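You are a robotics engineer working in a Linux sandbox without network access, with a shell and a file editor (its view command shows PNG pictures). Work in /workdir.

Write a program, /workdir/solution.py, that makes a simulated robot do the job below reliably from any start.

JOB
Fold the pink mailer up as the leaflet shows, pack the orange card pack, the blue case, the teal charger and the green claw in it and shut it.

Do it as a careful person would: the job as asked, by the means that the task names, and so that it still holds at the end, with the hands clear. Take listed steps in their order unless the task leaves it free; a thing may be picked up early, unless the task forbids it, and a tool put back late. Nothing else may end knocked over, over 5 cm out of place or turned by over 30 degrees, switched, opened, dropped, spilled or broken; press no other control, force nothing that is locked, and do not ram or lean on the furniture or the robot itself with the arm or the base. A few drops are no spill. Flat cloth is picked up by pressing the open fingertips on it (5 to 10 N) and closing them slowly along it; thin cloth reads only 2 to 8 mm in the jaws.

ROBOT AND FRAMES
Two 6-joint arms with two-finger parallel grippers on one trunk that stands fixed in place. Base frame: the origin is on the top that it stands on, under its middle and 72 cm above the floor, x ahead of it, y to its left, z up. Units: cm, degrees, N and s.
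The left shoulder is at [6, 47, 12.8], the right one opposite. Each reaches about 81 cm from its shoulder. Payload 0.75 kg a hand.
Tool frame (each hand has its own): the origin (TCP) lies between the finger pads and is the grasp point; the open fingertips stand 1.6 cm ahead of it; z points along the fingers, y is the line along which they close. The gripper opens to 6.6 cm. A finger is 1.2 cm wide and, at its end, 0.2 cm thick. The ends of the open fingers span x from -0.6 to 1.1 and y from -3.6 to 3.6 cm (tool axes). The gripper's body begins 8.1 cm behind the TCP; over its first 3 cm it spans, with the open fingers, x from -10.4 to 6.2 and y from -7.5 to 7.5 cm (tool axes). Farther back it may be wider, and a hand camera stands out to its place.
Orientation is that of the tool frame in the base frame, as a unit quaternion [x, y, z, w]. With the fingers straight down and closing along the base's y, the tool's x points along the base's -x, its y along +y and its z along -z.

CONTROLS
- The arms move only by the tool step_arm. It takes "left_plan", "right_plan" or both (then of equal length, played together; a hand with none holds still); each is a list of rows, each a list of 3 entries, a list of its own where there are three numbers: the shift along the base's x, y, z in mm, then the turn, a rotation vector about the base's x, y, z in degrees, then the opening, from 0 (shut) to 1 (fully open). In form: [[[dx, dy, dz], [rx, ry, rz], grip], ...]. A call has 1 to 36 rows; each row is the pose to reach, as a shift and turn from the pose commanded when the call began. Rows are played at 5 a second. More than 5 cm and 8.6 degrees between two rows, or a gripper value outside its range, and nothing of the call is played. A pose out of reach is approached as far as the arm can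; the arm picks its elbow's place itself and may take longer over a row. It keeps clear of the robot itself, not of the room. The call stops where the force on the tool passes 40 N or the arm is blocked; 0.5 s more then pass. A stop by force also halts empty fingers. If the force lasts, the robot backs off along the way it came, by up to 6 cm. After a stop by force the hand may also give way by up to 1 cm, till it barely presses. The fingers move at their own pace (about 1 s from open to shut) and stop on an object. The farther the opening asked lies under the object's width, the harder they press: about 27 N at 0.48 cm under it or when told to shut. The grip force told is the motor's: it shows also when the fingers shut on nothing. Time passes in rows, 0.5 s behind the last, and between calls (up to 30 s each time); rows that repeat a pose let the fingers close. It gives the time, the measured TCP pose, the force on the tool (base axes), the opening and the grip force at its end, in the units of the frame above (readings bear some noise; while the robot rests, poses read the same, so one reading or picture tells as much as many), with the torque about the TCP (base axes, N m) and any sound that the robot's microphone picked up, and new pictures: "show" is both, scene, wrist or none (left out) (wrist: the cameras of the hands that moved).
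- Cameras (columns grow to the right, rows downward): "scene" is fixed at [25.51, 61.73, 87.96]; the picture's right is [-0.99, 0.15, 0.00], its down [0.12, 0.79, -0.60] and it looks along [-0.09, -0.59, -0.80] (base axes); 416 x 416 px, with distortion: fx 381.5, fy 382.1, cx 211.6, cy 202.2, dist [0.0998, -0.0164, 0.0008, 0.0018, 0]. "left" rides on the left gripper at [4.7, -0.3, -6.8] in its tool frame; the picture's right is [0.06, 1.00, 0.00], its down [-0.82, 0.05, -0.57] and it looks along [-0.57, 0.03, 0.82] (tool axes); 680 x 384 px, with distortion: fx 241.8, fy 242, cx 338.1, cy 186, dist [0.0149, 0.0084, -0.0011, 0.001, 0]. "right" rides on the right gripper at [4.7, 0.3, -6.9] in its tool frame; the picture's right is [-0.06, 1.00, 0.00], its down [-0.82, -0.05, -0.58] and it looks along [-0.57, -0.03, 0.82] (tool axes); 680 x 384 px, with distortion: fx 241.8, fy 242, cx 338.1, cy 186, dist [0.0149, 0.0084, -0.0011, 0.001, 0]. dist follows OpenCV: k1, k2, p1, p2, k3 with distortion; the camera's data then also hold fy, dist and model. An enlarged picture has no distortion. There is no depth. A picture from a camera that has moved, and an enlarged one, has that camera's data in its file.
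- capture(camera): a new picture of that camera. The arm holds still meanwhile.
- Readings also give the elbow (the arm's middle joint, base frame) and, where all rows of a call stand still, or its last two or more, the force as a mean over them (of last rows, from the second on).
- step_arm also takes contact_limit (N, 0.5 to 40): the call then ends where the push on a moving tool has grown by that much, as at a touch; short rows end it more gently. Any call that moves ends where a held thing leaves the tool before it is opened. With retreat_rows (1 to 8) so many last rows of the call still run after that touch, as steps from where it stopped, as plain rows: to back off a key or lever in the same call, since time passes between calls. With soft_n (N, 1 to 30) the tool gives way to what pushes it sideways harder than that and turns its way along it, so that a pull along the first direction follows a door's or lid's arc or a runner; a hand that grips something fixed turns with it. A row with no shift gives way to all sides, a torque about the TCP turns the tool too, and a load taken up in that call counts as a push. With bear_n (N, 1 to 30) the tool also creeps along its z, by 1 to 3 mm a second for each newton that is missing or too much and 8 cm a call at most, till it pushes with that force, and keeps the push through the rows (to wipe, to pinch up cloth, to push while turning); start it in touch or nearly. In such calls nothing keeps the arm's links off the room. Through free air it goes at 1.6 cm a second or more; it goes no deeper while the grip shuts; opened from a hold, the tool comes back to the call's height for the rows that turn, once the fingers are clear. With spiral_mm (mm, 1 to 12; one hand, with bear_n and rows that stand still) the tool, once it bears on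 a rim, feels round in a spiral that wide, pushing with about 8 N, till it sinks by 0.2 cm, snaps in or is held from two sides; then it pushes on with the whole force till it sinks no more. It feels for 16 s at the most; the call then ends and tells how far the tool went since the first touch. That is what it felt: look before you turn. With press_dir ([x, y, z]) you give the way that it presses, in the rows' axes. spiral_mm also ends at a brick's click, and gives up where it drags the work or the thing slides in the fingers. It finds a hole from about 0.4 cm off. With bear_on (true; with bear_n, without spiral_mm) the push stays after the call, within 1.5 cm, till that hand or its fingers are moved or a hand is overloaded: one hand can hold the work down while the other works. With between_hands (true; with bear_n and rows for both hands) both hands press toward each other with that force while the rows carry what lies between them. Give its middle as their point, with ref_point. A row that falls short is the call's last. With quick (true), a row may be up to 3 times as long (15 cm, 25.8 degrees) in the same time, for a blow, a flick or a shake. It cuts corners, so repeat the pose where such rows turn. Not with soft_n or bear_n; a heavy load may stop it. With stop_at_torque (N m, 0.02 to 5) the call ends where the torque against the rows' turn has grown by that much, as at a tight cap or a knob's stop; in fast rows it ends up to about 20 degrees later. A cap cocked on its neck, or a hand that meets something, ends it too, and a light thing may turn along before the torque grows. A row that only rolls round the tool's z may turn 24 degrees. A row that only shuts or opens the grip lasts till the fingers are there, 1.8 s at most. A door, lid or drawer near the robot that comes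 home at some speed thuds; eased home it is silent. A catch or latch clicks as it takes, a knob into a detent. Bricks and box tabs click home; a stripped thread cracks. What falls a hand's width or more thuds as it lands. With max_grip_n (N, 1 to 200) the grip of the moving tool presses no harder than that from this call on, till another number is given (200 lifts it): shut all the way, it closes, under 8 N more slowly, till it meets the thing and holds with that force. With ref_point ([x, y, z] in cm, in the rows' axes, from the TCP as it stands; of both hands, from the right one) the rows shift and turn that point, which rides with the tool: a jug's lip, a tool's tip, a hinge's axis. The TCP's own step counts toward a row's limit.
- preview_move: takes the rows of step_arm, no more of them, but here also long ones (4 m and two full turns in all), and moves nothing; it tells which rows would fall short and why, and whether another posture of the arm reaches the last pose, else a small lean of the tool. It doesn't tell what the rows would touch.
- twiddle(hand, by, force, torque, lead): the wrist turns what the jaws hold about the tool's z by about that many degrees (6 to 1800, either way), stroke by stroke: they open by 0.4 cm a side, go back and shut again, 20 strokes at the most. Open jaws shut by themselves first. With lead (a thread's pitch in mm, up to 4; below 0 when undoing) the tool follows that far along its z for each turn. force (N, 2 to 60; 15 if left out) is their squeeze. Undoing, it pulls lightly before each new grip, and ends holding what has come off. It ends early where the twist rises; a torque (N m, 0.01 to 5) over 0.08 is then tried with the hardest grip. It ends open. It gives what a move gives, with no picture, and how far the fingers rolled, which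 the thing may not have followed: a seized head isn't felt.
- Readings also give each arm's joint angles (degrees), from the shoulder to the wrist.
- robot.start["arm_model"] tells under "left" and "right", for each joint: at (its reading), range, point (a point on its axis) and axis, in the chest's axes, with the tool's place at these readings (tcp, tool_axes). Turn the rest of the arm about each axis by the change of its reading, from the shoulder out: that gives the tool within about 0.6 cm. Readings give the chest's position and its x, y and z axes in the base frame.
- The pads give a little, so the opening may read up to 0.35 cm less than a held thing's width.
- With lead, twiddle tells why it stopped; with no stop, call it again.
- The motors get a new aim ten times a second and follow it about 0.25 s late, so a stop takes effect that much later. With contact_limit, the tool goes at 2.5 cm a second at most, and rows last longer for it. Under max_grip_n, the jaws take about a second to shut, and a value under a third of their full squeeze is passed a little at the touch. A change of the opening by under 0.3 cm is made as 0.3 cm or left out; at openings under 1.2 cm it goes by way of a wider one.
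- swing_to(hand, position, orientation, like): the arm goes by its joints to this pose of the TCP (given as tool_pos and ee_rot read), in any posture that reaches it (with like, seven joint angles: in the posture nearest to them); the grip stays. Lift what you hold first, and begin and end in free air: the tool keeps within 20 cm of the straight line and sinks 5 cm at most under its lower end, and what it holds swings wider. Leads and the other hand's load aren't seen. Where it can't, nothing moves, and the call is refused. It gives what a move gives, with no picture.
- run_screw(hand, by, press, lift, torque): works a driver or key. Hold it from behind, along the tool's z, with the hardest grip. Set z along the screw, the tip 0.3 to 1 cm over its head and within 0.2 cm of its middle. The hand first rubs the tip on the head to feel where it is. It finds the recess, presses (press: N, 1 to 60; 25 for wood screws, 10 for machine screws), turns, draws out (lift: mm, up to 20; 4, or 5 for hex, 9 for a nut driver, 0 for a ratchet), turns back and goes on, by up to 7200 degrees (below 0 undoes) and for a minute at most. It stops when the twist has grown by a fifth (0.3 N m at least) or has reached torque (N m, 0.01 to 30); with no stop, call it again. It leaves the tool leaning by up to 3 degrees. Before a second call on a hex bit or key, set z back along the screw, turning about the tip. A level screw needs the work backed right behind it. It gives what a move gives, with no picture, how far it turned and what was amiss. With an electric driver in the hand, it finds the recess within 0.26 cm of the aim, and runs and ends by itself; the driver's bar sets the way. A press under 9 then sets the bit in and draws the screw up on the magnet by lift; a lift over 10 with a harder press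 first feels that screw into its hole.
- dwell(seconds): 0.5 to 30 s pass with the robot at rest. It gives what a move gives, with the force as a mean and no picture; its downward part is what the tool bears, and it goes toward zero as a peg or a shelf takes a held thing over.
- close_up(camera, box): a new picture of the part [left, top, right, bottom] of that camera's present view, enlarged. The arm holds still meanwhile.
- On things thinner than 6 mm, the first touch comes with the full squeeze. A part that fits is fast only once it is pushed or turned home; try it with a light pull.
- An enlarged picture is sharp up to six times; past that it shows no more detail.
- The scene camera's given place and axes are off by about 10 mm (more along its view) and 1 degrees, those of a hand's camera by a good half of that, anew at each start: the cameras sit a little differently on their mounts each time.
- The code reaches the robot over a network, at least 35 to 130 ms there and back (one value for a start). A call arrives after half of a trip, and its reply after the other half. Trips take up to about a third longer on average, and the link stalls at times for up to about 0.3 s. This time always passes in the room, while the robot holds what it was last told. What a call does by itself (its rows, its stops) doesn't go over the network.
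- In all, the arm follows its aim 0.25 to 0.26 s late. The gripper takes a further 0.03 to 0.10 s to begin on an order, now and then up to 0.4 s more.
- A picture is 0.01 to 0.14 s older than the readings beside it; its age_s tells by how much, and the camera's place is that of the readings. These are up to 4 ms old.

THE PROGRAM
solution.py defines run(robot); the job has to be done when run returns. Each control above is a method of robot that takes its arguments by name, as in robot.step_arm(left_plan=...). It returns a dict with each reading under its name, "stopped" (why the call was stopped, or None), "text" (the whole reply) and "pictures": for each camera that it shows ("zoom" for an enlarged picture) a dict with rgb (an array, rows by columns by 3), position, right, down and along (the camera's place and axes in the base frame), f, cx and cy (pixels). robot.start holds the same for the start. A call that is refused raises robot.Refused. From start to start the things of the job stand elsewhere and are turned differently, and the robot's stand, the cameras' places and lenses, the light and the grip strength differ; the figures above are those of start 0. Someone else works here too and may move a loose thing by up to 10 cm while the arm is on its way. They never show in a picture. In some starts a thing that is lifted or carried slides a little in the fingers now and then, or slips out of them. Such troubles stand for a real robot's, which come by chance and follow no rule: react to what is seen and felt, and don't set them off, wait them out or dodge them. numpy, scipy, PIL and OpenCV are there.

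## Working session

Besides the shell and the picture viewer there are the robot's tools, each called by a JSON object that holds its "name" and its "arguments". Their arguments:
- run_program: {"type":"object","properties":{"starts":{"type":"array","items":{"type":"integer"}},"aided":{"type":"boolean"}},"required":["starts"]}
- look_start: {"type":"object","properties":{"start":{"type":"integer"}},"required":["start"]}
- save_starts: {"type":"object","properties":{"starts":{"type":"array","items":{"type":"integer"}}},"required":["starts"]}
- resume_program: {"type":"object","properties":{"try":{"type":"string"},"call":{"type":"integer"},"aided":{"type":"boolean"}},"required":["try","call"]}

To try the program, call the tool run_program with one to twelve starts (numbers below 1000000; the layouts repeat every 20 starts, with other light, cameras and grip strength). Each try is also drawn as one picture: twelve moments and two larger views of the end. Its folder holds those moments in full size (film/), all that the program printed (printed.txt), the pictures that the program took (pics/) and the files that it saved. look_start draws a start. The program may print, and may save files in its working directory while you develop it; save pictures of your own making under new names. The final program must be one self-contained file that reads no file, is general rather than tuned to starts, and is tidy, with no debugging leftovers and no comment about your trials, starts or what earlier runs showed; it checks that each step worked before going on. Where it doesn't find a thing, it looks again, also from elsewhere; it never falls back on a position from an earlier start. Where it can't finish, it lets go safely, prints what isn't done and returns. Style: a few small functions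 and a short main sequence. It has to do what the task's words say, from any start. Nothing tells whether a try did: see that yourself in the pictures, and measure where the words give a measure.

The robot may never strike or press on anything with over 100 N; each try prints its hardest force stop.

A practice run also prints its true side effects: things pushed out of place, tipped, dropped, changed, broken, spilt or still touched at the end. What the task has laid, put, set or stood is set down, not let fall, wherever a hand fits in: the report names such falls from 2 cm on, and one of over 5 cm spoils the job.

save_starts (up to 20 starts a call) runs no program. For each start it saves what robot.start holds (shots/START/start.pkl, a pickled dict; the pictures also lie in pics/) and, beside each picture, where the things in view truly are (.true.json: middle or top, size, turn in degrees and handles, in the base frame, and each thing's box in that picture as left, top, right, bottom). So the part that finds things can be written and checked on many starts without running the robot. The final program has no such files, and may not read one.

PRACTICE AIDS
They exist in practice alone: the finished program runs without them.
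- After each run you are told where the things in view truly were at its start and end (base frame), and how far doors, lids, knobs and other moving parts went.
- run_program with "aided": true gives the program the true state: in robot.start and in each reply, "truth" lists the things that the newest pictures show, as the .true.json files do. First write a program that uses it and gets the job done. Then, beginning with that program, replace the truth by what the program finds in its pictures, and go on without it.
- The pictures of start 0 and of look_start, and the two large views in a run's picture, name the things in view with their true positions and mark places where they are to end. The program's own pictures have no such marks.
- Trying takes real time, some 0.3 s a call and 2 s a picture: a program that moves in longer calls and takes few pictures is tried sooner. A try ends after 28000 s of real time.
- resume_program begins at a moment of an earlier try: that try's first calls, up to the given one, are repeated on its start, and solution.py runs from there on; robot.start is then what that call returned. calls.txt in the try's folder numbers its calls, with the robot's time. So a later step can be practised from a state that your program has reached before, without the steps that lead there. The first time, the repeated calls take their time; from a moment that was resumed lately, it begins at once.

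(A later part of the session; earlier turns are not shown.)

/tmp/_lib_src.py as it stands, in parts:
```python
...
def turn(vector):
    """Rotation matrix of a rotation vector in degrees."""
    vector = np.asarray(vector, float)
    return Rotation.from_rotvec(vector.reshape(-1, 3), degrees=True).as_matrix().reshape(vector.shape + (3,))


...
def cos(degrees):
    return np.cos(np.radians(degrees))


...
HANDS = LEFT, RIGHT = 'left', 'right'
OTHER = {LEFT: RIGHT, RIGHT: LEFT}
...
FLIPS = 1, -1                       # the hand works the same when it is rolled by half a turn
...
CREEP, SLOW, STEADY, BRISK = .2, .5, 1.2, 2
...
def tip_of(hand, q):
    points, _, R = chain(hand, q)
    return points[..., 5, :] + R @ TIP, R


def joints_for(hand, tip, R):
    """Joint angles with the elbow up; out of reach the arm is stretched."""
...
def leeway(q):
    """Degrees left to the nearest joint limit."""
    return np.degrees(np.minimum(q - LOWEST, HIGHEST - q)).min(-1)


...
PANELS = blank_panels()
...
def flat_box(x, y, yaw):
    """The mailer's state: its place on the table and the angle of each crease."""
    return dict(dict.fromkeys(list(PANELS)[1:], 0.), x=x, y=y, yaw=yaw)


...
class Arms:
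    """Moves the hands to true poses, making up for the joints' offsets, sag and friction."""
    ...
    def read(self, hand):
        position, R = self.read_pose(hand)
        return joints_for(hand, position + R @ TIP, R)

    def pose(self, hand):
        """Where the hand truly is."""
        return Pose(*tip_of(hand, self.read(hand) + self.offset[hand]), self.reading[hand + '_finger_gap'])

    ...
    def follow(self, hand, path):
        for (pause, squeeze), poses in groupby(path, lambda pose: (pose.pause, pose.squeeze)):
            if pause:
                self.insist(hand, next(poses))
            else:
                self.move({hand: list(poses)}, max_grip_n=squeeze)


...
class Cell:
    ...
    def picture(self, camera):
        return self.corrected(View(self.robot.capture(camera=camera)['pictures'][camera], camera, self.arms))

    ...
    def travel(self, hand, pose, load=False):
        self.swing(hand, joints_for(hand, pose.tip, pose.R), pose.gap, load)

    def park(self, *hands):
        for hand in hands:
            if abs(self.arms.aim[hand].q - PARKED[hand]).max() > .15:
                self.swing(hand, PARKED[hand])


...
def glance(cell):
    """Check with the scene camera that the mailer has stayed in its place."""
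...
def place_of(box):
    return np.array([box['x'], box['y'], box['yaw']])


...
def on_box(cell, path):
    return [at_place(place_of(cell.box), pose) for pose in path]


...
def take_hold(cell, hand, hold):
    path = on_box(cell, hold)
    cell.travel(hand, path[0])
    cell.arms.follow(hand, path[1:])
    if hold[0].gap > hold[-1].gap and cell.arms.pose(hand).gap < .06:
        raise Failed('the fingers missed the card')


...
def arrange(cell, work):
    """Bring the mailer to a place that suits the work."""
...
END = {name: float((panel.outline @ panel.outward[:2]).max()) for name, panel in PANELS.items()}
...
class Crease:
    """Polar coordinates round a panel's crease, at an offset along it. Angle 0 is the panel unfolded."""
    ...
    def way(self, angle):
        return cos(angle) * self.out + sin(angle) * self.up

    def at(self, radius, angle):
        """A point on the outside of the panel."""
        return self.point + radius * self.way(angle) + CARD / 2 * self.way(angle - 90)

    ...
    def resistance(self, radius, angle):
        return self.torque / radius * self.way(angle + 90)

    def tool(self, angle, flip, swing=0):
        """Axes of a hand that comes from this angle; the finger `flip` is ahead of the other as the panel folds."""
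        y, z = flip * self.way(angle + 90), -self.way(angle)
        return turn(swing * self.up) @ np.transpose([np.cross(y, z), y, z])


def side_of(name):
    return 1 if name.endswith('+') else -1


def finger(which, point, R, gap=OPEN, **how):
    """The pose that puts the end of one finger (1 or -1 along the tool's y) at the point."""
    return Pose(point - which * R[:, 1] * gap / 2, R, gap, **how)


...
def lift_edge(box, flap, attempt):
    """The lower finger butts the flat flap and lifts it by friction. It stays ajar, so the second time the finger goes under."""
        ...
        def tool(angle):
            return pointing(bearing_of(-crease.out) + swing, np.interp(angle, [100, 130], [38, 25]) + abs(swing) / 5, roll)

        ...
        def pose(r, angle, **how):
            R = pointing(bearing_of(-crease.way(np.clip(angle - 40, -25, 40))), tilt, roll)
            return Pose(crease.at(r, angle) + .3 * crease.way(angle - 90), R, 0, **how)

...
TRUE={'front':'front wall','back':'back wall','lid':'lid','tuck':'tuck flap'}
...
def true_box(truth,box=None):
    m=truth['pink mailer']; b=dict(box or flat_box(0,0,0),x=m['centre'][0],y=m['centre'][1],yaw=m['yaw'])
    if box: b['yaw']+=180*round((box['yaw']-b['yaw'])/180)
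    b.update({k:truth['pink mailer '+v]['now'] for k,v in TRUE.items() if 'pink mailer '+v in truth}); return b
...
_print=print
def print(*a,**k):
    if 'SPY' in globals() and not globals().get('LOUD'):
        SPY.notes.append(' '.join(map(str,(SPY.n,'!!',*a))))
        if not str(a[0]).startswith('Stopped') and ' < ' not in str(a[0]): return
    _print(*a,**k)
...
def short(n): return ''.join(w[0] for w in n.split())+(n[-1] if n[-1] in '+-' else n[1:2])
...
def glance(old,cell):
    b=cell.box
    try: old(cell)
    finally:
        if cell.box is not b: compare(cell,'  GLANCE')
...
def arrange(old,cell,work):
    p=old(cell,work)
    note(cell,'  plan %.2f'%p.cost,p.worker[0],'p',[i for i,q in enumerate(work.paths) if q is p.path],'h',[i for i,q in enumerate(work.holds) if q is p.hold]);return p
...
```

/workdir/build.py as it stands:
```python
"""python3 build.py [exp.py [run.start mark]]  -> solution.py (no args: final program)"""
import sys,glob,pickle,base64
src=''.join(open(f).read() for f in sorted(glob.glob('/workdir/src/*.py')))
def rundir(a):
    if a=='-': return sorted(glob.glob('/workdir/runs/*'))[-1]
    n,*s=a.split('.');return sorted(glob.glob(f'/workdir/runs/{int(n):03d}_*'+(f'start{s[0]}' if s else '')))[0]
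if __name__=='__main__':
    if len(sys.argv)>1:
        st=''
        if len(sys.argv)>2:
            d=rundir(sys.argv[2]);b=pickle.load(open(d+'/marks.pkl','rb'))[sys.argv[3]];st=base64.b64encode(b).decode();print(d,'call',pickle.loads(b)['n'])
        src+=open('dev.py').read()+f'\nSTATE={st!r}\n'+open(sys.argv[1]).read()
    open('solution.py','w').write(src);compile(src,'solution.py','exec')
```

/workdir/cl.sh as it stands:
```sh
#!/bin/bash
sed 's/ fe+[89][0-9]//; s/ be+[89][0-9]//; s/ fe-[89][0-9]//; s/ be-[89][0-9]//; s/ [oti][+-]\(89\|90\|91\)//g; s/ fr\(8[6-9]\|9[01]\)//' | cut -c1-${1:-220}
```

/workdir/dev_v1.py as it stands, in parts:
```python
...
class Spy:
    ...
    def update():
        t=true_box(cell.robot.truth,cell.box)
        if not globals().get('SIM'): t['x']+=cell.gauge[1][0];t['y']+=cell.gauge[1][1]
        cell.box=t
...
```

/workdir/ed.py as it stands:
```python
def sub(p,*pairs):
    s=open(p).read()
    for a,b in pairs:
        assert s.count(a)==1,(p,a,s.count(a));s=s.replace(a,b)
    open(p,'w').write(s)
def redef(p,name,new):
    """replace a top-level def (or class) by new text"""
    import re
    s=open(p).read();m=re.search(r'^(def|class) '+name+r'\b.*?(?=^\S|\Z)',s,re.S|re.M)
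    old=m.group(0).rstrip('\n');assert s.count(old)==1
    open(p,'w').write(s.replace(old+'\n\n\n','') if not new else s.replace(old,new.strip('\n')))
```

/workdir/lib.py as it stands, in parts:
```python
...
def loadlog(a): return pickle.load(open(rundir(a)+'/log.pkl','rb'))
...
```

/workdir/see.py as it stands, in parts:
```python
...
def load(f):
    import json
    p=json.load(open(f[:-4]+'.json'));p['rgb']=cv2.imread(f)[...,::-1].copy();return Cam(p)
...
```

```bash
cd /workdir; cat > t13.py <<'E'
exec(open('lib.py').read())
for r in ('36.10','38.10'):
  T={}
  for e in loadlog(r):
    T.update({t['name']:t for t in e.get('truth',[])})
    if 'clock' in e and 'aim' in e and e['tag'].startswith('R'):
        b=true_box(T,e['box']);Rb=turn(b['yaw']*Z);c=np.array([b['x'],b['y'],0]);A=Arms.__new__(Arms);A.reading=e;A.offset=e['offset'];n=e['tag'][1]
        for h in HANDS:
            p=A.pose(h);a=tip_of(h,e['aim'][h][0])[0];t=(p.tip-c)@Rb
            if t[0]*side_of(n)>4 and t[2]<8: _print(r,e['n'],h[0],t.round(1),((p.tip-a)@Rb).round(1),(np.array(e[h+'_wrist_force'])@Rb).round(),'g%.1f/%.1f'%(p.gap,e['aim'][h][1]),e[h+'_grasp_force'],[b[k+n] for k in('outer','top','inner')])
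E
python3 t13.py | head -60
```

```text
36.10 367 r [21.5 -1.2  3.1] [-0.1 -0.  -0. ] [-0. -2. -9.] g0.0/0.0 25.6 [24.4, 1.4, 7.3]
36.10 368 r [19.2 -1.1  7.5] [ 0.   0.1 -0.1] [-0. -1. -9.] g0.0/0.0 25.2 [38.9, 5.1, 11.0]
36.10 373 r [8.8 0.3 6.5] [-0.2  0.  -0. ] [1. 3. 7.] g6.6/6.6 0.8 [90.4, 52.3, 20.8]
36.10 374 r [8.5 0.4 4.8] [-0.1  0.1 -0.1] [1. 2. 7.] g6.6/6.6 0.9 [90.3, 74.4, 20.8]
36.10 375 r [ 8.6 -0.1  4.1] [ 0.  -0.1 -0.1] [-1.  3. -4.] g5.8/5.9 1.1 [87.2, 93.6, 20.6]
36.10 376 r [ 8.6 -0.4  3.2] [ 0.  -0.1 -0.1] [ 5. -9.  2.] g5.0/5.0 1.0 [88.5, 98.1, 33.5]
36.10 377 r [ 9.2 -0.5  2.4] [0.1 0.  0. ] [ 6. -9.  2.] g4.0/3.9 0.7 [88.9, 98.1, 53.1]
36.10 378 r [ 9.4 -0.5  2.2] [-0.4  0.3  0.6] [-8.  2. 12.] g2.5/2.3 12.3 [89.7, 94.2, 67.3]
36.10 379 r [10.3 -0.4  2.2] [-0.2  0.4  0.9] [-5.  6.  8.] g0.8/0.0 31.9 [89.9, 73.4, 106.8]
36.10 380 r [10.3 -0.4  2.2] [-0.2  0.3  0.9] [-6.  6.  7.] g0.8/0.0 32.2 [89.9, 73.4, 106.8]
36.10 381 r [10.2 -0.4  2.2] [-0.2  0.3  0.9] [-5.  6.  6.] g0.8/0.0 31.8 [89.9, 73.4, 106.8]
36.10 382 r [10.2 -0.4  2.2] [-0.2  0.3  0.9] [-5.  6.  5.] g0.8/0.0 31.7 [89.9, 73.4, 106.8]
36.10 383 r [10.3 -0.4  2.2] [-0.2  0.3  0.9] [-5.  6.  4.] g0.8/0.0 32.0 [89.9, 73.4, 106.8]
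36.10 384 r [10.3 -0.4  2.2] [-0.2  0.3  0.9] [-4.  6.  4.] g0.8/0.0 32.1 [89.9, 73.4, 106.8]
36.10 385 r [10.3 -0.5  2.2] [-0.2  0.2  0.8] [-1.  1.  1.] g1.3/1.3 0.4 [89.7, 76.0, 103.1]
36.10 386 r [10.3 -0.6  2.1] [-0.2  0.2  0.8] [-1.  2.  3.] g1.3/1.3 0.8 [89.7, 76.9, 102.3]
36.10 387 r [10.4 -0.6  2.1] [-0.1  0.2  0.8] [1. 2. 1.] g2.5/2.5 0.0 [89.7, 77.0, 102.2]
36.10 388 r [ 9.8 -0.8  7.6] [-0.2 -0.   0.1] [-3.  4. -5.] g0.0/0.0 25.7 [89.7, 77.1, 102.1]
36.10 389 r [ 9.8 -0.7  6.8] [-0.3  0.1  0.2] [-6.  4. 16.] g0.0/0.0 25.5 [89.6, 81.9, 97.3]
36.10 390 r [ 9.8 -0.7  6.8] [-0.3  0.1  0.2] [-5.  7. 17.] g0.0/0.0 25.7 [89.6, 84.8, 94.5]
36.10 391 r [ 9.8 -0.8  6.7] [-0.2  0.   0.1] [-6.  9. 17.] g0.0/0.0 26.1 [89.6, 86.4, 92.9]
38.10 442 r [-19.2  -0.8   7.6] [-0.   0.  -0.1] [-1.  0. -9.] g0.0/0.0 23.7 [38.6, 7.3, 9.8]
38.10 444 r [-9.2 -1.   8. ] [ 0.3 -0.1  0.1] [-2. -3.  8.] g6.1/6.0 0.9 [90.4, 33.0, 19.1]
38.10 445 r [-8.3 -1.   4.7] [ 0.1 -0.1 -0. ] [ 0. -2.  8.] g6.6/6.6 0.8 [90.4, 72.5, 19.0]
38.10 446 r [-8.4 -0.8  3.2] [-0.  0.  0.] [-4.  9.  2.] g4.9/4.9 1.1 [88.5, 98.4, 29.1]
38.10 447 r [-9.6 -1.   2.1] [ 0.1 -0.1  0.5] [ 6. -6.  7.] g2.4/2.3 6.8 [89.3, 91.1, 72.1]
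38.10 448 r [-10.2  -0.9   2.2] [ 0.1 -0.2  0.7] [-2.  2. -1.] g0.8/0.0 24.9 [90.0, 69.7, 110.4]
38.10 449 r [-10.2  -0.9   2.2] [ 0.1 -0.2  0.7] [-1.  1. -3.] g0.8/0.0 25.0 [90.0, 69.7, 110.4]
38.10 450 r [-10.2  -0.9   2.2] [ 0.1 -0.2  0.7] [-0.  2. -2.] g0.8/0.0 24.8 [90.0, 69.7, 110.4]
38.10 451 r [-10.2  -0.9   2.1] [ 0.1 -0.2  0.6] [ 3. -5. 26.] g0.8/0.0 24.6 [90.0, 70.4, 109.7]
38.10 452 r [-10.2  -0.9   2.1] [ 0.1 -0.2  0.6] [ 1. -3. 24.] g0.8/0.0 24.9 [90.0, 75.3, 105.0]
38.10 453 r [-10.2  -0.9   2.1] [ 0.1 -0.2  0.6] [ 0. -1. 24.] g0.8/0.0 24.9 [90.0, 76.5, 103.7]
38.10 454 r [-10.   -0.7   7.6] [ 0.2 -0.  -0. ] [-1. -1. -9.] g2.4/2.5 0.0 [89.6, 80.7, 98.6]
38.10 455 r [-9.9 -0.6  6.6] [0.3 0.  0. ] [ 3. -7. 17.] g0.0/0.0 25.9 [89.9, 84.1, 95.2]
38.10 456 r [-9.9 -0.6  6.6] [ 0.3  0.  -0. ] [ 4. -4. 20.] g0.0/0.0 25.7 [89.6, 90.2, 89.1]
```

```bash
cd /workdir; for a in "41.22 lrta 468 479" "41.22 lrta 556 566" "41.39 lrt 589 607"; do echo $a; python3 sh.py $a | ./cl.sh 230 | sed 's/laso . //; s/ M[-0-9. ]*//; s/t-8. i-9.//'; done; python3 - <<'E'
exec(open('lib.py').read())
for e in loadlog('41.22'):
    if e['n'] in(478,565): _print(e['text'][:600])
E
```

```text
41.22 lrta 468 479
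468   |l 55.7 13.9 23.5 e 0.1 -0.1 0.0 F 4 -10 5 g6.6|r -6.4 -3.4 22.3 e -0.1 -0.1 -0.1 F -3 -1 1 g6.6 ba87 
469   |l 55.7 14.1 23.4 e 0.1 0.0 -0.1 F 4 -6 2 g6.6|r -5.4 -0.3 7.6 e -0.1 -0.2 0.3 F -1 -1 6 g0.0 ba87 
470   |l 55.7 14.2 23.3 e 0.1 0.1 -0.1 F 3 -6 1 g6.6|r -5.6 -0.1 0.3 e -0.2 0.0 -0.0 F 9 2 20 g0.0 ba87 
472   |l 16.7 -1.3 8.2 e 0.1 0.1 -0.1 F 4 12 -0 g4.5|r -5.6 -0.1 0.3 e -0.2 0.0 -0.0 F 9 3 20 g0.0 ba87 o+49 t+52 i+59 
473  |l 9.5 -1.3 2.8 e -1.3 -0.0 1.3 F -9 -2 0 g5.3|r -5.5 -0.1 0.3 e -0.3 0.0 -0.0 F 7 2 18 g0.0 o+77 t+9 i+111 
474  |l 9.5 -1.3 2.8 e -1.3 -0.0 1.3 F -8 -1 0 g5.3|r -5.5 -0.1 0.3 e -0.3 0.0 -0.0 F 7 2 17 g0.0 o+77 t+9 i+111 
475  |l 9.5 -1.3 2.8 e -1.3 -0.0 1.3 F -9 -1 1 g5.3|r -5.5 -0.1 0.3 e -0.3 0.0 -0.0 F 6 2 19 g0.0 o+77 t+9 i+111 
476  |l 9.5 -1.3 2.7 e -1.3 -0.0 1.2 F -17 -11 20 g5.3|r -5.5 -0.1 0.3 e -0.3 0.0 -0.0 F 7 3 18 g0.0 o+77 t+8 i+111 
477  |l 9.8 -0.5 1.3 e -1.0 0.7 -0.2 F -14 -7 10 g5.5|r -5.5 -0.1 0.3 e -0.3 0.0 -0.0 F 8 3 18 g0.0 o+74 t+25 i+94 
478 stopped in row 25 (right hand): the force on the tool passed its limit |l 9.9 -0.4 5.3 e -0.6 0.8 -5.3 F -7 -8 6 g5.2|r -5.2 -0.0 1.4 e -0.0 0.1 1.0 F -3 -0 0 g0.0 o+63 t+13 i+105 tilt10
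479  |l 11.7 -0.4 5.2 e -0.0 0.1 -0.1 F -6 -6 4 g6.6|r -3.4 -0.1 1.4 e 0.0 -0.0 0.0 F -4 -2 -0 g0.0 o+53 t+26 i+65 
41.22 lrta 556 566
556   |l 54.7 6.5 23.3 e -0.2 0.3 -0.2 F 2 -6 3 g6.6|r -5.3 -0.4 7.3 e -0.1 -0.2 -0.0 F 1 0 5 g0.0 ba90 
557   |l 54.7 6.6 23.3 e -0.2 0.3 -0.2 F 2 -6 2 g6.6|r -5.4 -0.2 0.3 e -0.2 0.0 -0.0 F 6 1 25 g0.0 ba90 
559   |l 16.6 -1.2 8.6 e 0.0 0.0 0.3 F -0 -3 4 g4.5|r -5.4 -0.2 0.3 e -0.2 0.0 -0.0 F 6 1 23 g0.0 ba90 o+51 t+19 i+76 
560  |l 9.9 -1.1 2.6 e -0.9 0.1 1.1 F -13 -5 4 g5.4|r -5.4 -0.2 0.3 e -0.2 0.0 -0.0 F 4 2 21 g0.0 o+73 t+10 i+108 
561  |l 9.9 -1.1 2.6 e -0.9 0.1 1.1 F -11 -4 3 g5.4|r -5.4 -0.2 0.3 e -0.2 0.0 -0.0 F 4 0 21 g0.0 o+73 t+10 i+108 
562  |l 9.9 -1.1 2.6 e -0.9 0.1 1.1 F -10 -4 1 g5.4|r -5.4 -0.2 0.3 e -0.2 0.0 -0.0 F 4 2 19 g0.0 o+73 t+10 i+108 
563  |l 9.9 -1.1 2.6 e -0.9 0.1 1.1 F -5 4 20 g5.4|r -5.4 -0.2 0.3 e -0.2 0.0 -0.0 F 4 1 20 g0.0 o+73 t+10 i+109 
564  |l 10.1 -0.5 1.2 e -0.7 0.8 -0.3 F -6 4 10 g5.4|r -5.4 -0.2 0.3 e -0.2 0.0 -0.0 F 3 1 20 g0.0 o+72 t+19 i+99 
565 stopped in row 9 (right hand): the force on the tool passed its limit  |l 10.0 -0.3 4.9 e -0.6 0.8 -5.7 F -6 -5 2 g5.2|r -5.1 0.0 1.4 e 0.0 0.1 1.0 F -2 -0 0 g0.0 o+62 t+11 i+107 tilt9
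566  |l 11.6 -0.4 4.8 e 0.0 -0.0 -0.1 F -4 -5 3 g6.6|r -3.5 -0.1 1.3 e 0.0 -0.0 -0.0 F -3 0 -0 g0.0 o+55 t+19 i+76 
41.39 lrt 589 607
595  |l -5.8 -0.1 0.2 e -0.1 -0.4 -0.1 F 6 11 18 g0.0|r 10.3 -0.7 1.6 e 0.0 -0.1 0.1 F -2 -5 -6 g0.8 t+56 i+123 
596  |l -5.9 -0.1 0.2 e -0.1 -0.4 -0.1 F 6 11 19 g0.0|r 10.3 -0.7 1.6 e 0.0 -0.1 0.1 F -2 -5 -7 g0.8 t+58 i+122 
597  |l -5.9 -0.1 0.2 e -0.1 -0.4 -0.1 F 5 10 18 g0.0|r 10.3 -0.7 1.6 e 0.0 -0.2 0.1 F -2 -5 -6 g0.8 t+58 i+121 
598  |l -5.9 -0.1 0.2 e -0.1 -0.4 -0.2 F 5 10 18 g0.0|r 10.3 -0.7 1.6 e 0.0 -0.2 0.1 F -0 -4 14 g0.8 t+58 i+121 
599  |l -5.9 -0.1 0.2 e -0.1 -0.4 -0.2 F 6 9 18 g0.0|r 10.3 -0.7 1.4 e -0.0 -0.2 -0.1 F -1 -1 16 g0.9 t+60 i+120 
600  |l -5.9 -0.1 0.2 e -0.1 -0.5 -0.2 F 4 6 17 g0.0|r 10.1 -2.2 10.3 e 0.1 0.0 0.0 F -1 -1 -6 g0.0 ba89 t+33 i+70 
clock: 1209.2
left_tool_pos: [21.35, 0.52, 7.16]
left_ee_rot: [0.238, 0.97, 0.035, -0.018]
left_wrist_force: [3.7, -10.0, 5.6]
left_ft_torque: [-0.03, 0.43, -0.14]
left_finger_gap: 5.24
left_grasp_force: 19.9
left_joint angles: [71.9, 33.3, 0.0, 71.2, -0.4, 80.0, 44.3]
left_elbow: [12.72, 26.57, 34.61]
right_tool_pos: [12.55, -12.81, 3.01]
right_ee_rot: [0.963, 0.253, -0.011, -0.095]
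right_wrist_force: [-1.2, -2.8, 0.4]
right_ft_torque: [0.27, -0.01, -0.05]
right_finger_gap: 0.0
right_grasp_force: 0.1
right_joint angles: [75.5, 5.6, 0.0, 124.9, 9.6, 41.1, -140.8]
right_elbow: [8.2, -38.41, 42.
clock: 1441.6
left_tool_pos: [18.72, 3.91, 6.7]
left_ee_rot: [0.194, 0.981, 0.027, -0.013]
left_wrist_force: [2.1, -7.5, 2.3]
left_ft_torque: [0.17, 0.1, -0.08]
left_finger_gap: 5.17
left_grasp_force: 19.8
left_joint angles: [73.6, 25.2, 0.0, 85.9, 0.0, 72.4, 51.1]
left_elbow: [11.09, 29.59, 37.39]
right_tool_pos: [11.16, -10.13, 3.01]
right_ee_rot: [0.949, 0.301, -0.014, -0.092]
right_wrist_force: [-0.5, -1.9, 0.2]
right_ft_torque: [0.2, -0.01, -0.06]
right_finger_gap: 0.02
right_grasp_force: 0.0
right_joint angles: [78.6, 9.5, 0.0, 119.3, 9.5, 43.1, -143.1]
right_elbow: [8.09, -36.39, 41.4]
```

View /workdir/v/a.png

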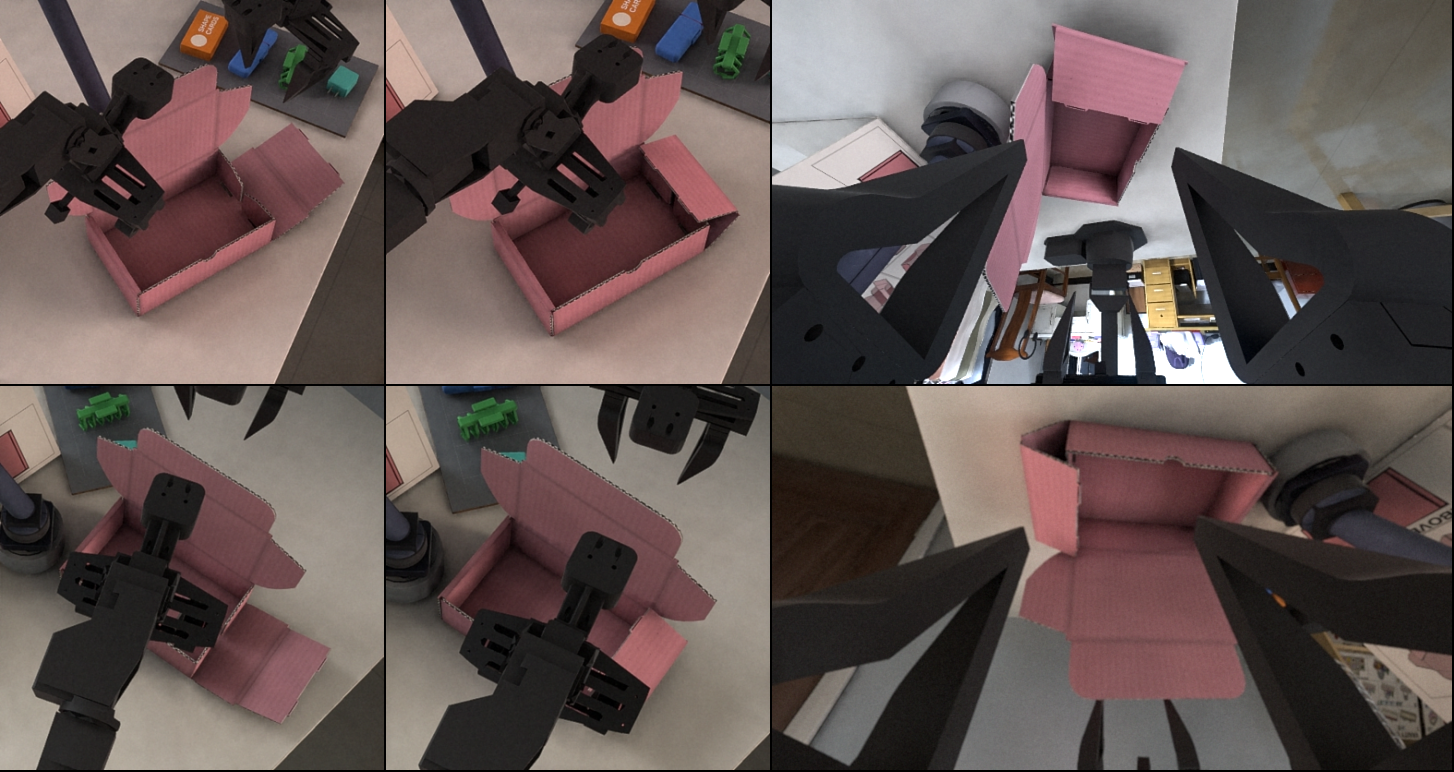

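```bash
cd /workdir
cat > an8.py <<'E'
"""pries: readings at each call end"""
exec(open('lib.py').read())
for r in sys.argv[2:]:
  T={};last=None
  for e in loadlog(r):
    T.update({t['name']:t for t in e.get('truth',[])})
    if 'clock' in e and 'aim' in e and e['tag'].startswith(sys.argv[1]):
        h={'l':LEFT,'r':RIGHT}[e['tag'][-1]]
        if e['aim'][h][1]<6.5: continue
        b=true_box(T,e['box']);Rb=turn(b['yaw']*Z);c=np.array([b['x'],b['y'],0]);A=Arms.__new__(Arms);A.reading=e;A.offset=e['offset']
        p=A.pose(h);a,Ra=tip_of(h,e['aim'][h][0]);w=-np.sign(p.R[2,1]);t=p.tip+w*p.R[:,1]*p.gap/2;a=a+w*Ra[:,1]*3.3
        n=[k for k in TRUE if short(k)==e['tag'].split()[0]][0];out=Rb@PANELS[n].outward
        if last!=e['n']-1: _print('\n',r,e['n'],e['tag'],'st%.0f'%np.degrees(np.arcsin(-Ra[2,2])),end='')
        last=e['n'];o=A.pose(OTHER[h])
        if a[2]<4.5: _print(' | aim %.2f %.2f is %.2f %.2f F %.0f %.0f a%.0f sl%.1f H%.0f'%((a-[e['box']['x'],e['box']['y'],0])@out-END[n],a[2],(t-c)@out-END[n],t[2],np.array(e[h+'_wrist_force'])@out,e[h+'_wrist_force'][2],b[n],(c-[e['box']['x'],e['box']['y'],0])@out,e[OTHER[h]+'_wrist_force'][2]),end='')
        else: _print(' => %.0f'%b[n],end='')
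E
python3 an8.py be 41.{21,22,24,25,27,28,32,38,39};python3 an8.py fr 41.{21,22,24,25,27,28,32,38,39}
```

```text
 41.21 105 be+ l st60 => 0 => 0
 41.21 118 be+ l st60 => 0 => 1
 41.21 131 be+ l st60 => 6 => 23
 41.21 188 be- r st60 => 0 => 0
 41.21 201 be- r st60 => 1 => 0
 41.21 214 be- r st60 => 1 => 0
 41.21 227 be- r st60 => 0 => 1
 41.21 240 be- r st60 => 12 => 21
 41.22 116 be- r st60 => 7 => 21
 41.22 163 be+ r st50 => 6 => 21
 41.24 142 be+ l st60 => 8 => 24
 41.24 190 be- r st60 => 0 => 0
 41.24 205 be- r st60 => 7 => 21
 41.25 118 be+ l st60 => 8 => 25
 41.25 165 be- r st60 => 7 => 22
 41.27 105 be+ l st50 => 7 => 23
 41.27 151 be- r st60 => 0 => 1
 41.27 164 be- r st60 => 7 => 23
 41.28 114 be- r st60 => 0 => 0
 41.28 127 be- r st60 => 7 => 22
 41.28 173 be+ l st60 => 9 => 24
 41.32 114 be+ l st60 => 0 => 0
 41.32 127 be+ l st60 => 0 => 0
 41.32 140 be+ l st60 => 0 => 0
 41.32 153 be+ l st60 => 9 => 23
 41.32 210 be- r st60 => 0 => 0
 41.32 223 be- r st60 => 0 => 0
 41.32 236 be- r st60 => 0 => 0
 41.32 249 be- r st60 => 0 => 1
 41.32 262 be- r st60 => 8 => 21
 41.38 131 be- r st60 => 0 => 1
 41.38 144 be- r st60 => 7 => 21
 41.38 201 be+ l st60 => 10 => 23
 41.39 216 be+ l st60 => 0 => 1
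 41.39 231 be+ l st60 => 8 => 25
 41.39 279 be- r st60 => 0 => 0
 41.39 292 be- r st60 => 0 => 0
 41.39 305 be- r st60 => 0 => 1
 41.39 318 be- r st60 => 6 => 20
 41.21 70 fr r st50 => 4 => 19
 41.22 81 fr l st50 => 7 => 20
 41.24 80 fr r st60 => 0 => 1
 41.24 94 fr r st60 => 6 => 17
 41.25 80 fr r st60 => 4 => 18
 41.27 69 fr r st60 => 4 => 18
 41.28 79 fr l st50 => 4 => 21
 41.32 79 fr r st50 => 4 => 21
 41.38 70 fr r st60 => 0 => 1
 41.38 83 fr r st60 => 0 => 1
 41.38 96 fr r st60 => 8 => 22
 41.39 81 fr r st60 => 0 => 0
 41.39 94 fr r st60 => 4 => 6
 41.39 121 fr r st60 => 13 => 22
```

```bash
cd /workdir; python3 - <<'E'
from ed import *
sub('an8.py',("if a[2]<4.5: _print(' | aim %.2f %.2f is","if t[2]<4.5: _print(' | is"),("(a-[e['box']['x'],e['box']['y'],0])@out-END[n],a[2],",""),("sl%.1f H%.0f'","sl%.1f H%.0f q%s'"),("_wrist_force'][2]),end='')","_wrist_force'][2],np.degrees(A.read(h)).round().astype(int)),end='')"))
E
python3 an8.py be 41.{21,22,24,25,27,28,32,38,39} | cut -c1-130;python3 an8.py fr 41.{21,22,24,25,27,28,32,38,39}| cut -c1-130
```

```text
 41.21 105 be+ l st60 | is 0.89 0.37 F 1 5 a0 sl-0.1 H19 q[-55  30  89 -34  60  13] => 0
 41.21 118 be+ l st60 | is 0.95 0.44 F -1 4 a0 sl-0.2 H19 q[-55  31  89 -34  60  13] => 1
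 41.21 131 be+ l st60 | is 1.02 0.39 F 1 4 a6 sl-0.3 H21 q[-55  31  88 -34  60  12] => 23
 41.21 188 be- r st60 | is 0.93 0.50 F 1 5 a0 sl-0.4 H17 q[114   9 124 -37  58  34] => 0
 41.21 201 be- r st60 | is 0.94 0.41 F 1 4 a1 sl-0.5 H16 q[113   9 124 -37  57  33] => 0
 41.21 214 be- r st60 | is 1.20 0.44 F 1 6 a1 sl-0.7 H16 q[112   9 124 -37  56  32] => 0
 41.21 227 be- r st60 | is 1.33 0.47 F 1 6 a0 sl-0.9 H16 q[111   9 125 -38  55  30] => 1
 41.21 240 be- r st60 | is 0.88 0.52 F 1 6 a12 sl-0.5 H15 q[109   8 125 -39  55  29] => 21
 41.22 116 be- r st60 | is 1.19 0.47 F 2 6 a7 sl-0.6 H17 q[ 28  12 120  29  64 -41] => 21
 41.22 163 be+ r st50 | is 0.90 0.60 F 1 5 a6 sl-0.2 H16 q[ 107   17  116  -43   67 -139] => 21
 41.24 142 be+ l st60 | is 0.64 0.56 F 10 1 a8 sl0.0 H24 q[-72  25  98 -34  36 -30] => 24
 41.24 190 be- r st60 | is 1.31 0.43 F 2 7 a0 sl-1.0 H17 q[ 123   11  121  -28   62 -135] => 0
 41.24 205 be- r st60 | is 1.54 0.68 F 2 6 a7 sl-1.3 H16 q[ 122   10  123  -29   62 -136] => 21
 41.25 118 be+ l st60 | is 0.77 0.56 F 5 2 a8 sl-0.5 H24 q[-70  27  95 -36  42 -20] => 25
 41.25 165 be- r st60 | is 0.64 0.51 F 2 4 a7 sl-0.2 H16 q[120   7 128 -35  59  31] => 22
 41.27 105 be+ l st50 | is 0.83 0.68 F 7 4 a7 sl-0.4 H25 q[-66  24 104 -55  31  -8] => 23
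 41.27 151 be- r st60 | is 0.78 0.41 F 1 5 a0 sl-0.1 H17 q[ 33  11 122  33  59 -34] => 1
 41.27 164 be- r st60 | is 0.64 0.55 F 2 5 a7 sl-0.0 H17 q[ 34  11 122  34  59 -33] => 23
 41.28 114 be- r st60 | is 0.99 0.48 F 2 4 a0 sl-0.3 H17 q[ 31  13 119  34  61 -27] => 0
 41.28 127 be- r st60 | is 1.07 0.49 F 3 5 a7 sl-0.3 H18 q[ 31  12 120  34  61 -26] => 22
 41.28 173 be+ l st60 | is 0.64 0.55 F 11 3 a9 sl-0.2 H24 q[ -88   29   92   24   34 -135] => 24
 41.32 114 be+ l st60 | is 0.86 0.49 F 1 5 a0 sl-0.2 H18 q[-47  19 108 -40  53   8] => 0
 41.32 127 be+ l st60 | is 0.92 0.42 F 0 5 a0 sl-0.2 H19 q[-47  19 108 -40  53   8] => 0
 41.32 140 be+ l st60 | is 1.08 0.42 F 1 4 a0 sl-0.4 H19 q[-48  19 108 -40  53   8] => 0
 41.32 153 be+ l st60 | is 1.23 0.44 F 0 4 a9 sl-0.4 H19 q[-48  20 107 -40  53   7] => 23
 41.32 210 be- r st60 | is 0.52 0.43 F 1 7 a0 sl-0.1 H19 q[111   5 130 -45  45  17] => 0
 41.32 223 be- r st60 | is 0.87 0.41 F 0 5 a0 sl-0.2 H16 q[111   6 130 -45  45  17] => 0
 41.32 236 be- r st60 | is 0.96 0.39 F 1 6 a0 sl-0.3 H18 q[110   6 129 -44  45  17] => 0
 41.32 249 be- r st60 | is 1.01 0.46 F 1 5 a0 sl-0.5 H17 q[109   6 129 -45  45  16] => 1
 41.32 262 be- r st60 | is 1.21 0.48 F 0 5 a8 sl-0.6 H16 q[109   7 128 -45  45  15] => 21
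 41.38 131 be- r st60 | is 1.17 0.47 F 1 4 a0 sl-0.6 H15 q[109   5 129 -41  50  25] => 1
 41.38 144 be- r st60 | is 1.43 0.41 F -0 5 a7 sl-0.8 H16 q[108   6 129 -41  50  25] => 21
 41.38 201 be+ l st60 | is 0.58 0.35 F 0 4 a10 sl0.1 H21 q[-59  36  79 -32  59   1] => 23
 41.39 216 be+ l st60 | is 0.92 0.40 F -1 5 a0 sl-0.3 H21 q[-62  40  70 -31  60 -10] => 1
 41.39 231 be+ l st60 | is 1.18 0.48 F -1 5 a8 sl-0.5 H19 q[-62  40  70 -31  61 -10] => 25
 41.39 279 be- r st60 | is 1.52 0.47 F 1 5 a0 sl-0.8 H16 q[ 29  11 121  30  68 -48] => 0
 41.39 292 be- r st60 | is 1.68 0.34 F 2 6 a0 sl-0.9 H17 q[ 29  11 122  31  67 -48] => 0
 41.39 305 be- r st60 | is 1.66 0.33 F 2 5 a0 sl-1.0 H17 q[ 30  10 123  31  66 -47] => 1
 41.39 318 be- r st60 | is 1.97 0.44 F 2 5 a6 sl-1.2 H17 q[ 31  10 124  32  66 -46] => 20

 41.21 70 fr r st50 | is 1.62 0.49 F 2 5 a4 sl-1.0 H17 q[ 25  21 109  39  72 -40] => 19
 41.22 81 fr l st50 | is 1.02 0.34 F 1 5 a7 sl-0.2 H20 q[-49  30  93 -47  59  11] => 20
 41.24 80 fr r st60 | is 1.31 0.58 F 3 5 a0 sl-0.6 H16 q[ 31  15 115  26  70 130] => 1
 41.24 94 fr r st60 | is 1.56 0.61 F 3 5 a6 sl-1.0 H16 q[ 32  14 116  26  69 131] => 17
 41.25 80 fr r st60 | is 1.78 0.58 F 1 4 a4 sl-1.2 H16 q[ 29  16 114  25  72 -51] => 18
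 41.27 69 fr r st60 | is 1.47 0.45 F 1 5 a4 sl-1.0 H16 q[ 31  29  93  19  82 -53] => 18
 41.28 79 fr l st50 | is 1.06 0.41 F -0 4 a4 sl-0.6 H21 q[-42  39  78 -41  75  23] => 21
 41.32 79 fr r st50 | is 1.32 0.45 F 2 4 a4 sl-0.7 H19 q[ 33  41  75  34  86 146] => 21
 41.38 70 fr r st60 | is 0.86 0.44 F 2 5 a0 sl-0.1 H15 q[ 16   4 132  37  52 -31] => 1
 41.38 83 fr r st60 | is 0.83 0.44 F 2 5 a0 sl-0.2 H16 q[ 16   4 132  38  52 -31] => 1
 41.38 96 fr r st60 | is 0.93 0.41 F 1 4 a8 sl-0.4 H17 q[ 17   4 132  38  52 -30] => 22
 41.39 81 fr r st60 | is 2.19 0.42 F 2 4 a0 sl-1.7 H15 q[ 37  13 119  24  73 122] => 0
 41.39 94 fr r st60 | is 2.44 0.47 F 2 5 a4 sl-2.0 H17 q[ 38  11 121  25  72 123] => 6
 41.39 121 fr r st60 | is 1.49 0.62 F 2 5 a13 sl-0.9 H16 q[ 44  16 113  22  76 119] => 22
```

```bash
cd /workdir; python3 no.py 41.32 60 130; cat > e10.py <<'E'
LOUD=1
def fold_walls(cell):
    flap='back ear+';work=lift_edge(cell.box,flap,0);plan=arrange(cell,work);hand=plan.worker;cell.park(hand);take_hold(cell,OTHER[hand],plan.hold);glance(cell)
    flip=FLIPS[[i for i,q in enumerate(work.paths) if q is plan.path][0]//2];T=cell.robot.truth
    near=Crease(flat_box(0,0,0),flap,9.2);out=near.out;first=True
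    for steep,push,down in (60,9,1),(50,9,1),(60,9,4),(60,13.5,1),(44,9,1):
        R=near.tool(steep,flip);corner=.18*cos(steep)*Z;b0=true_box(T,cell.box)
        if first: d0=place_of(cell.box)-place_of(b0)
        cell.box.update(zip(('x','y','yaw'),place_of(b0)+d0))
        pre=on_box(cell,[finger(-flip, near.edge + 1.6 * out + 3 * Z, R), finger(-flip, near.edge + .7 * out + .7 * Z, R)])
        if leeway(joints_for(hand,*pre[1][:2]))<2: print('skip',steep);continue
        if first: cell.travel(hand,pre[0]);first=False
        cell.arms.follow(hand,pre);cell.picture(hand)
        path=[finger(-flip, near.edge + corner + ahead * out, R, force=-dn * Z - inward * out, step=CREEP) for ahead, dn, inward in ((.5, 4, 0), (0, max(3,down), 5), (-.15, down, push))]
        path+=[finger(-flip, near.at(near.length - .15, a) + corner, R, step=.25,force=near.resistance(6, a) * min(1, a / 14) - push * near.way(a)) for a in (2,4,7,10,13.5)]
        o=f'{steep} {push} {down}:'
        for p in on_box(cell,path):
            cell.arms.follow(hand,[p]);b=true_box(T,cell.box);Rb=turn(b['yaw']*Z);q=cell.arms.pose(hand);t=(q.tip-flip*q.R[:,1]*q.gap/2-[b['x'],b['y'],0])@Rb;F=np.array(cell.arms.reading[hand+'_wrist_force'])@Rb
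            o+=' |%.2f %.2f F%.0f,%.0f a%.1f'%(t[0]-END[flap],t[2],F[0],F[2],b[flap])
            if p.force[2]==-down: cell.picture(hand)
        print(o,'slid %.2f'%((place_of(b)-place_of(b0))*[1,1,0]@Rb)[0])
        cell.arms.follow(hand,on_box(cell,[finger(-flip, near.at(near.length + 1, 14), R)]))
    raise Enough
E
python3 - <<'E'
import pickle;print(list(pickle.load(open('runs/041_start32/marks.pkl','rb')))[:8])
E
```

```text
41.32  S62(28,-4,84) E0.2,-0.1,-1
62 FRONT: S(26,-8,54)lr L73(27,-9,58) P0.09r2,166 L86 fr=22
86 FRONT: P0.21r0,208 L108 fr=89 fe+=0(-24) fe-=0(-24)
108 BACK EAR+: P0.03l3,112 L121 P0.03l3,112
['62', '73', '86', '108', '121', '134', '147', '160']
```

```bash
cd /workdir; python3 build.py e10.py 41.32 108
```

```text
/workdir/runs/041_start32 call 108
```

{"name": "resume_program", "arguments": {"try": "041_start32", "call": 108, "aided": true}}

```text
start 32: the program ran to its end; ended at 283 s after 67 calls; force stops 0; side effects: odds mailer back is still touched; picture: runs/042_start32/film.png
truly, at the start (base frame, cm): pink mailer middle [27.8, -3.7, 0.2], turned 85.0 degrees; orange card pack middle [7.6, 31.7, 1.6], turned 96.0 degrees; pink mailer inside top [27.4, -3.6, 0.3], turned 85.0 degrees; blue case middle [16.2, 32.4, 1.6], turned 86.0 degrees; teal charger middle [30.9, 32.7, 1.7], turned 172.0 degrees; green claw middle [23.6, 31.7, 2.4], turned 100.0 degrees; pink mailer front wall middle [37.5, -4.6, 0.2], turned to 0.0 degrees (shut 90.0, open 0.0); pink mailer right outer wall middle [29.1, 10.3, 0.2], turned to 0.0 degrees (shut 90.0, open 0.0); pink mailer back wall middle [18.0, -2.7, 0.2], turned to -0.0 degrees (shut 90.0, open 0.0); pink mailer right front ear middle [38.7, 8.8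, 0.2], turned to -0.0 degrees (shut 90.0, open 0.0); pink mailer right wall top middle [29.4, 13.7, 0.2], turned to 0.0 degrees (shut 90.0, open 0.0); pink mailer right back ear middle [19.4, 10.7, 0.2], turned to 0.0 degrees (shut 90.0, open 0.0); pink mailer right inner wall middle [29.8, 17.2, 0.2], turned to 0.0 degrees (shut 90.0, open 0.0); pink mailer left outer wall middle [26.4, -17.6, 0.2], turned to 0.0 degrees (shut 90.0, open 0.0); pink mailer left front ear middle [36.1, -18.0, 0.2], turned to -0.0 degrees (shut 90.0, open 0.0); small work board middle [19.0, 32.1, 0.3], turned 92.0 degrees
truly, at the end (base frame, cm): pink mailer middle [25.9, -8.9, 0.2], turned 57.0 degrees; orange card pack middle [7.6, 31.7, 1.6], turned 96.0 degrees; pink mailer inside top [25.6, -8.7, 0.3], turned 57.0 degrees; blue case middle [16.2, 32.4, 1.6], turned 86.0 degrees; teal charger middle [30.9, 32.7, 1.7], turned 172.0 degrees; green claw middle [23.6, 31.7, 2.4], turned 100.0 degrees; pink mailer back wall middle [17.6, -3.6, 0.2], turned to 0.0 degrees (shut 90.0, open 0.0); pink mailer right back ear middle [25.0, 7.7, 0.2], turned to 1.0 degrees (shut 90.0, open 0.0); pink mailer left back ear middle [10.5, -15.0, 0.2], turned to 0.1 degrees (shut 90.0, open 0.0); pink mailer right wall top middle [35.3, 5.9, 0.2], turned to 0.3 degrees (shut 90.0, open 0.0); pink mailer right outer wall middle [33.5, 2.9, 0.2], turned to 0.0 degrees (shut 90.0, open 0.0); pink mailer lid middle [9.5, 1.6, 0.2], turned to 0.1 degrees (shut 90.0, open 0.0); pink mailer right inner wall middle [37.2, 8.7, 0.2], turned to -0.0 degrees (shut 90.0, open 0.0); pink mailer right lid wing middle [15.9, 11.8, 0.2], turned to 0.1 degrees (shut 90.0, open 0.0); pink mailer left lid wing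 middle [2.9, -8.5, 0.2], turned to 0.1 degrees (shut 90.0, open 0.0); pink mailer left outer wall middle [18.4, -20.7, 0.2], turned to 0.0 degrees (shut 90.0, open 0.0)
truly, parts that move: pink mailer front wall turns from 90 (shut) to 0 (open) degrees: 0 at the start, 0 to 153.3 on the way, 89.4 at the end; pink mailer right outer wall turns from 90 (shut) to 0 (open) degrees: 0 at the start, 0 to 0.5 on the way, 0 at the end; pink mailer back wall turns from 90 (shut) to 0 (open) degrees: -0 at the start, -0 to -0 on the way, 0 at the end; pink mailer right front ear turns from 90 (shut) to 0 (open) degrees: -0 at the start, -52.4 to -0 on the way, -23.7 at the end; pink mailer right wall top turns from 90 (shut) to 0 (open) degrees: 0 at the start, 0 to 0.4 on the way, 0.3 at the end; pink mailer right back ear turns from 90 (shut) to 0 (open) degrees: 0 at the start, 0 to 15.8 on the way, 1 at the end; pink mailer right inner wall turns from 90 (shut) to 0 (open) degrees: 0 at the start, 0 to 0 on the way, -0 at the end; pink mailer left outer wall turns from 90 (shut) to 0 (open) degrees: 0 at the start, 0 to 0.1 on the way, 0 at the end
60 9 1: |0.65 -0.02 F3,12 a0.1 |0.05 0.03 F11,7 a0.0 |0.04 0.01 F14,4 a0.0 |0.06 0.26 F12,-8 a2.3 |0.13 0.55 F11,-8 a5.2 |0.04 1.09 F10,-6 a8.7 |-1.21 1.43 F-0,-7 a0.0 |-1.22 1.73 F0,-7 a0.0 slid -0.31
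50 9 1: |0.64 0.04 F3,12 a0.0 |0.58 0.04 F12,12 a0.0 |0.12 0.06 F15,2 a0.0 |0.03 0.37 F13,-8 a2.9 |0.01 0.56 F13,-8 a4.1 |0.06 0.97 F13,-7 a7.9 |0.03 1.35 F12,-6 a11.3 |-0.06 1.71 F12,-5 a14.9 slid -0.14
60 9 4: |0.75 0.00 F3,13 a0.0 |0.20 0.02 F10,10 a0.0 |0.16 0.01 F17,8 a0.0 |0.16 0.21 F15,-8 a2.0 |0.15 0.45 F15,-7 a4.1 |0.13 0.75 F14,-7 a6.6 |0.06 1.13 F14,-6 a10.2 |-1.44 1.70 F0,-7 a0.5 slid -0.08
60 13.5 1: |0.61 0.00 F3,13 a0.5 |0.16 0.01 F11,8 a0.5 |0.13 0.00 F22,2 a0.5 |0.11 0.39 F16,-6 a4.0 |0.23 0.67 F16,-4 a6.6 |0.20 0.96 F17,-5 a9.4 |0.13 1.27 F17,-3 a12.1 |0.04 1.66 F17,-5 a15.8 slid -0.22
44 9 1: |0.65 0.07 F4,11 a0.3 |0.42 0.06 F9,3 a0.3 |0.22 0.09 F15,5 a0.3 |0.22 0.17 F16,-8 a1.5 |0.18 0.35 F18,-7 a2.9 |-0.03 0.77 F14,-6 a6.7 |0.01 1.22 F14,-5 a10.9 |-0.10 1.69 F16,-4 a15.3 slid -0.08
```

```bash
cd /workdir
python3 - <<'E'
exec(open('lib.py').read())
for r,lo,hi in (('41.28',386,389),('41.28',454,457),('41.27',348,351),('41.27',401,403),('41.24',393,395),('41.24',447,449),('41.39',482,484),('41.39',550,552),('41.39',597,599),('41.22',381,383),('41.22',396,398)):
    L=[e for e in loadlog(r) if lo<=e['n']<=hi];h={'l':LEFT,'r':RIGHT}[L[0]['tag'][-1]]
    _print(r,*['t%.1f z%.2f g%.2f G%.0f F%.0f|'%(e['clock']-L[0]['clock'],e[h+'_tool_pos'][2],e[h+'_finger_gap'],e[h+'_grasp_force'],e[h+'_wrist_force'][2]) for e in L])
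_print('\n'.join(L[-1]['text'].split('\n')[17:])[:900])
E
```

```text
41.28 t0.0 z3.71 g0.85 G15 F0| t1.0 z3.71 g0.85 G15 F-0| t1.9 z3.70 g0.86 G16 F17| t3.7 z3.67 g0.86 G16 F18|
41.28 t0.0 z4.31 g0.85 G18 F0| t1.1 z4.31 g0.85 G18 F1| t1.9 z4.20 g0.86 G19 F23| t3.7 z4.16 g0.86 G18 F22|
41.27 t0.0 z3.77 g0.84 G16 F-0| t1.0 z3.77 g0.84 G16 F-0| t1.8 z3.73 g0.86 G16 F19| t3.6 z3.63 g0.86 G16 F24|
41.27 t0.0 z3.94 g0.84 G22 F-1| t0.7 z3.93 g0.84 G22 F23| t2.5 z2.66 g0.92 G5 F8|
41.24 t0.0 z3.83 g0.84 G23 F1| t0.8 z3.79 g0.84 G23 F23| t2.5 z3.75 g0.84 G23 F25|
41.24 t0.0 z4.56 g0.84 G25 F0| t0.8 z4.54 g0.84 G26 F22| t2.6 z3.00 g0.97 G3 F5|
41.39 t0.0 z4.73 g0.82 G24 F-2| t0.8 z4.68 g0.82 G24 F19| t2.5 z4.67 g0.82 G23 F18|
41.39 t0.0 z2.91 g0.82 G28 F-8| t0.7 z2.90 g0.82 G28 F15| t2.5 z2.06 g0.94 G3 F5|
41.39 t0.0 z3.05 g0.82 G33 F-6| t0.7 z3.02 g0.82 G33 F14| t2.5 z2.82 g0.90 G4 F16|
41.22 t0.0 z4.27 g1.51 G15 F-2| t0.9 z4.24 g1.46 G14 F19| t2.7 z2.95 g1.69 G4 F10|
41.22 t0.0 z3.26 g0.85 G20 F6| t0.9 z3.26 g0.85 G20 F16| t2.7 z2.41 g0.92 G4 F8|
right_joint angles: [0.3, -21.8, 0.0, 107.9, -0.6, 87.6, 0.4]
right_elbow: [0.38, -46.99, 42.89]
left joints allow a turn about the tool's z of: [40.0, -300.0]
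chest position: [-0.01, 0.0, 12.79]
chest axes: [[1.0, 0.0, 0.0], [0.0, 1.0, 0.0], [0.0, 0.0, 1.0]]
```

```bash
cd /workdir; python3 - <<'E'
exec(open('lib.py').read())
for r,n in (('41.28',389),('41.28',457),('41.27',351),('41.27',403),('41.24',395),('41.24',449),('41.39',484),('41.39',552),('41.22',383)):
    L={e['n']:e for e in loadlog(r)};e=L[n];h={'l':LEFT,'r':RIGHT}[e['tag'][-1]]
    _print(r,n,h[0],[(L[k][h+'_grasp_force'],L[k][OTHER[h]+'_grasp_force']) for k in (n-1,n,n+1)],[l[:170] for l in e['text'].split('\n') if not l.startswith(('left_','right_','clock','chest')) and 'allow' not in l])
E
grep -n -E '^ *(388|389|390)\b' runs/041_start28/calls.txt | cut -c1-400;grep -n -E '^ *(402|403)\b' runs/041_start27/calls.txt | cut -c1-400
```

```text
41.28 389 r [(15.8, 28.2), (15.5, 27.9), (21.9, 28.2)] []
41.28 457 l [(18.8, 21.6), (18.2, 22.4), (21.7, 21.7)] ['heard: click, click']
41.27 351 r [(16.5, 26.2), (16.0, 26.0), (18.9, 26.3)] ['heard: click, click']
41.27 403 l [(22.2, 20.1), (5.4, 20.2), (20.7, 20.0)] ['heard: click, click']
41.24 395 r [(22.6, 32.8), (23.0, 32.8), (24.0, 32.8)] []
41.24 449 l [(25.8, 25.6), (3.0, 25.6), (25.6, 25.9)] ['heard: click, click']
41.39 484 l [(23.8, 32.6), (23.4, 33.6), (23.8, 33.2)] ['stops so far: 1, the hardest at 40 N']
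41.39 552 r [(27.9, 25.8), (2.7, 25.5), (25.2, 25.8)] ['stops so far: 1, the hardest at 40 N']
41.22 383 l [(13.9, 19.8), (4.4, 20.1), (15.8, 20.0)] []
388:388 914.9 s step_arm
389:389 916.7 s step_arm
390:390 922.7 s step_arm
402:402 988.7 s step_arm
403:403 990.5 s step_arm
```

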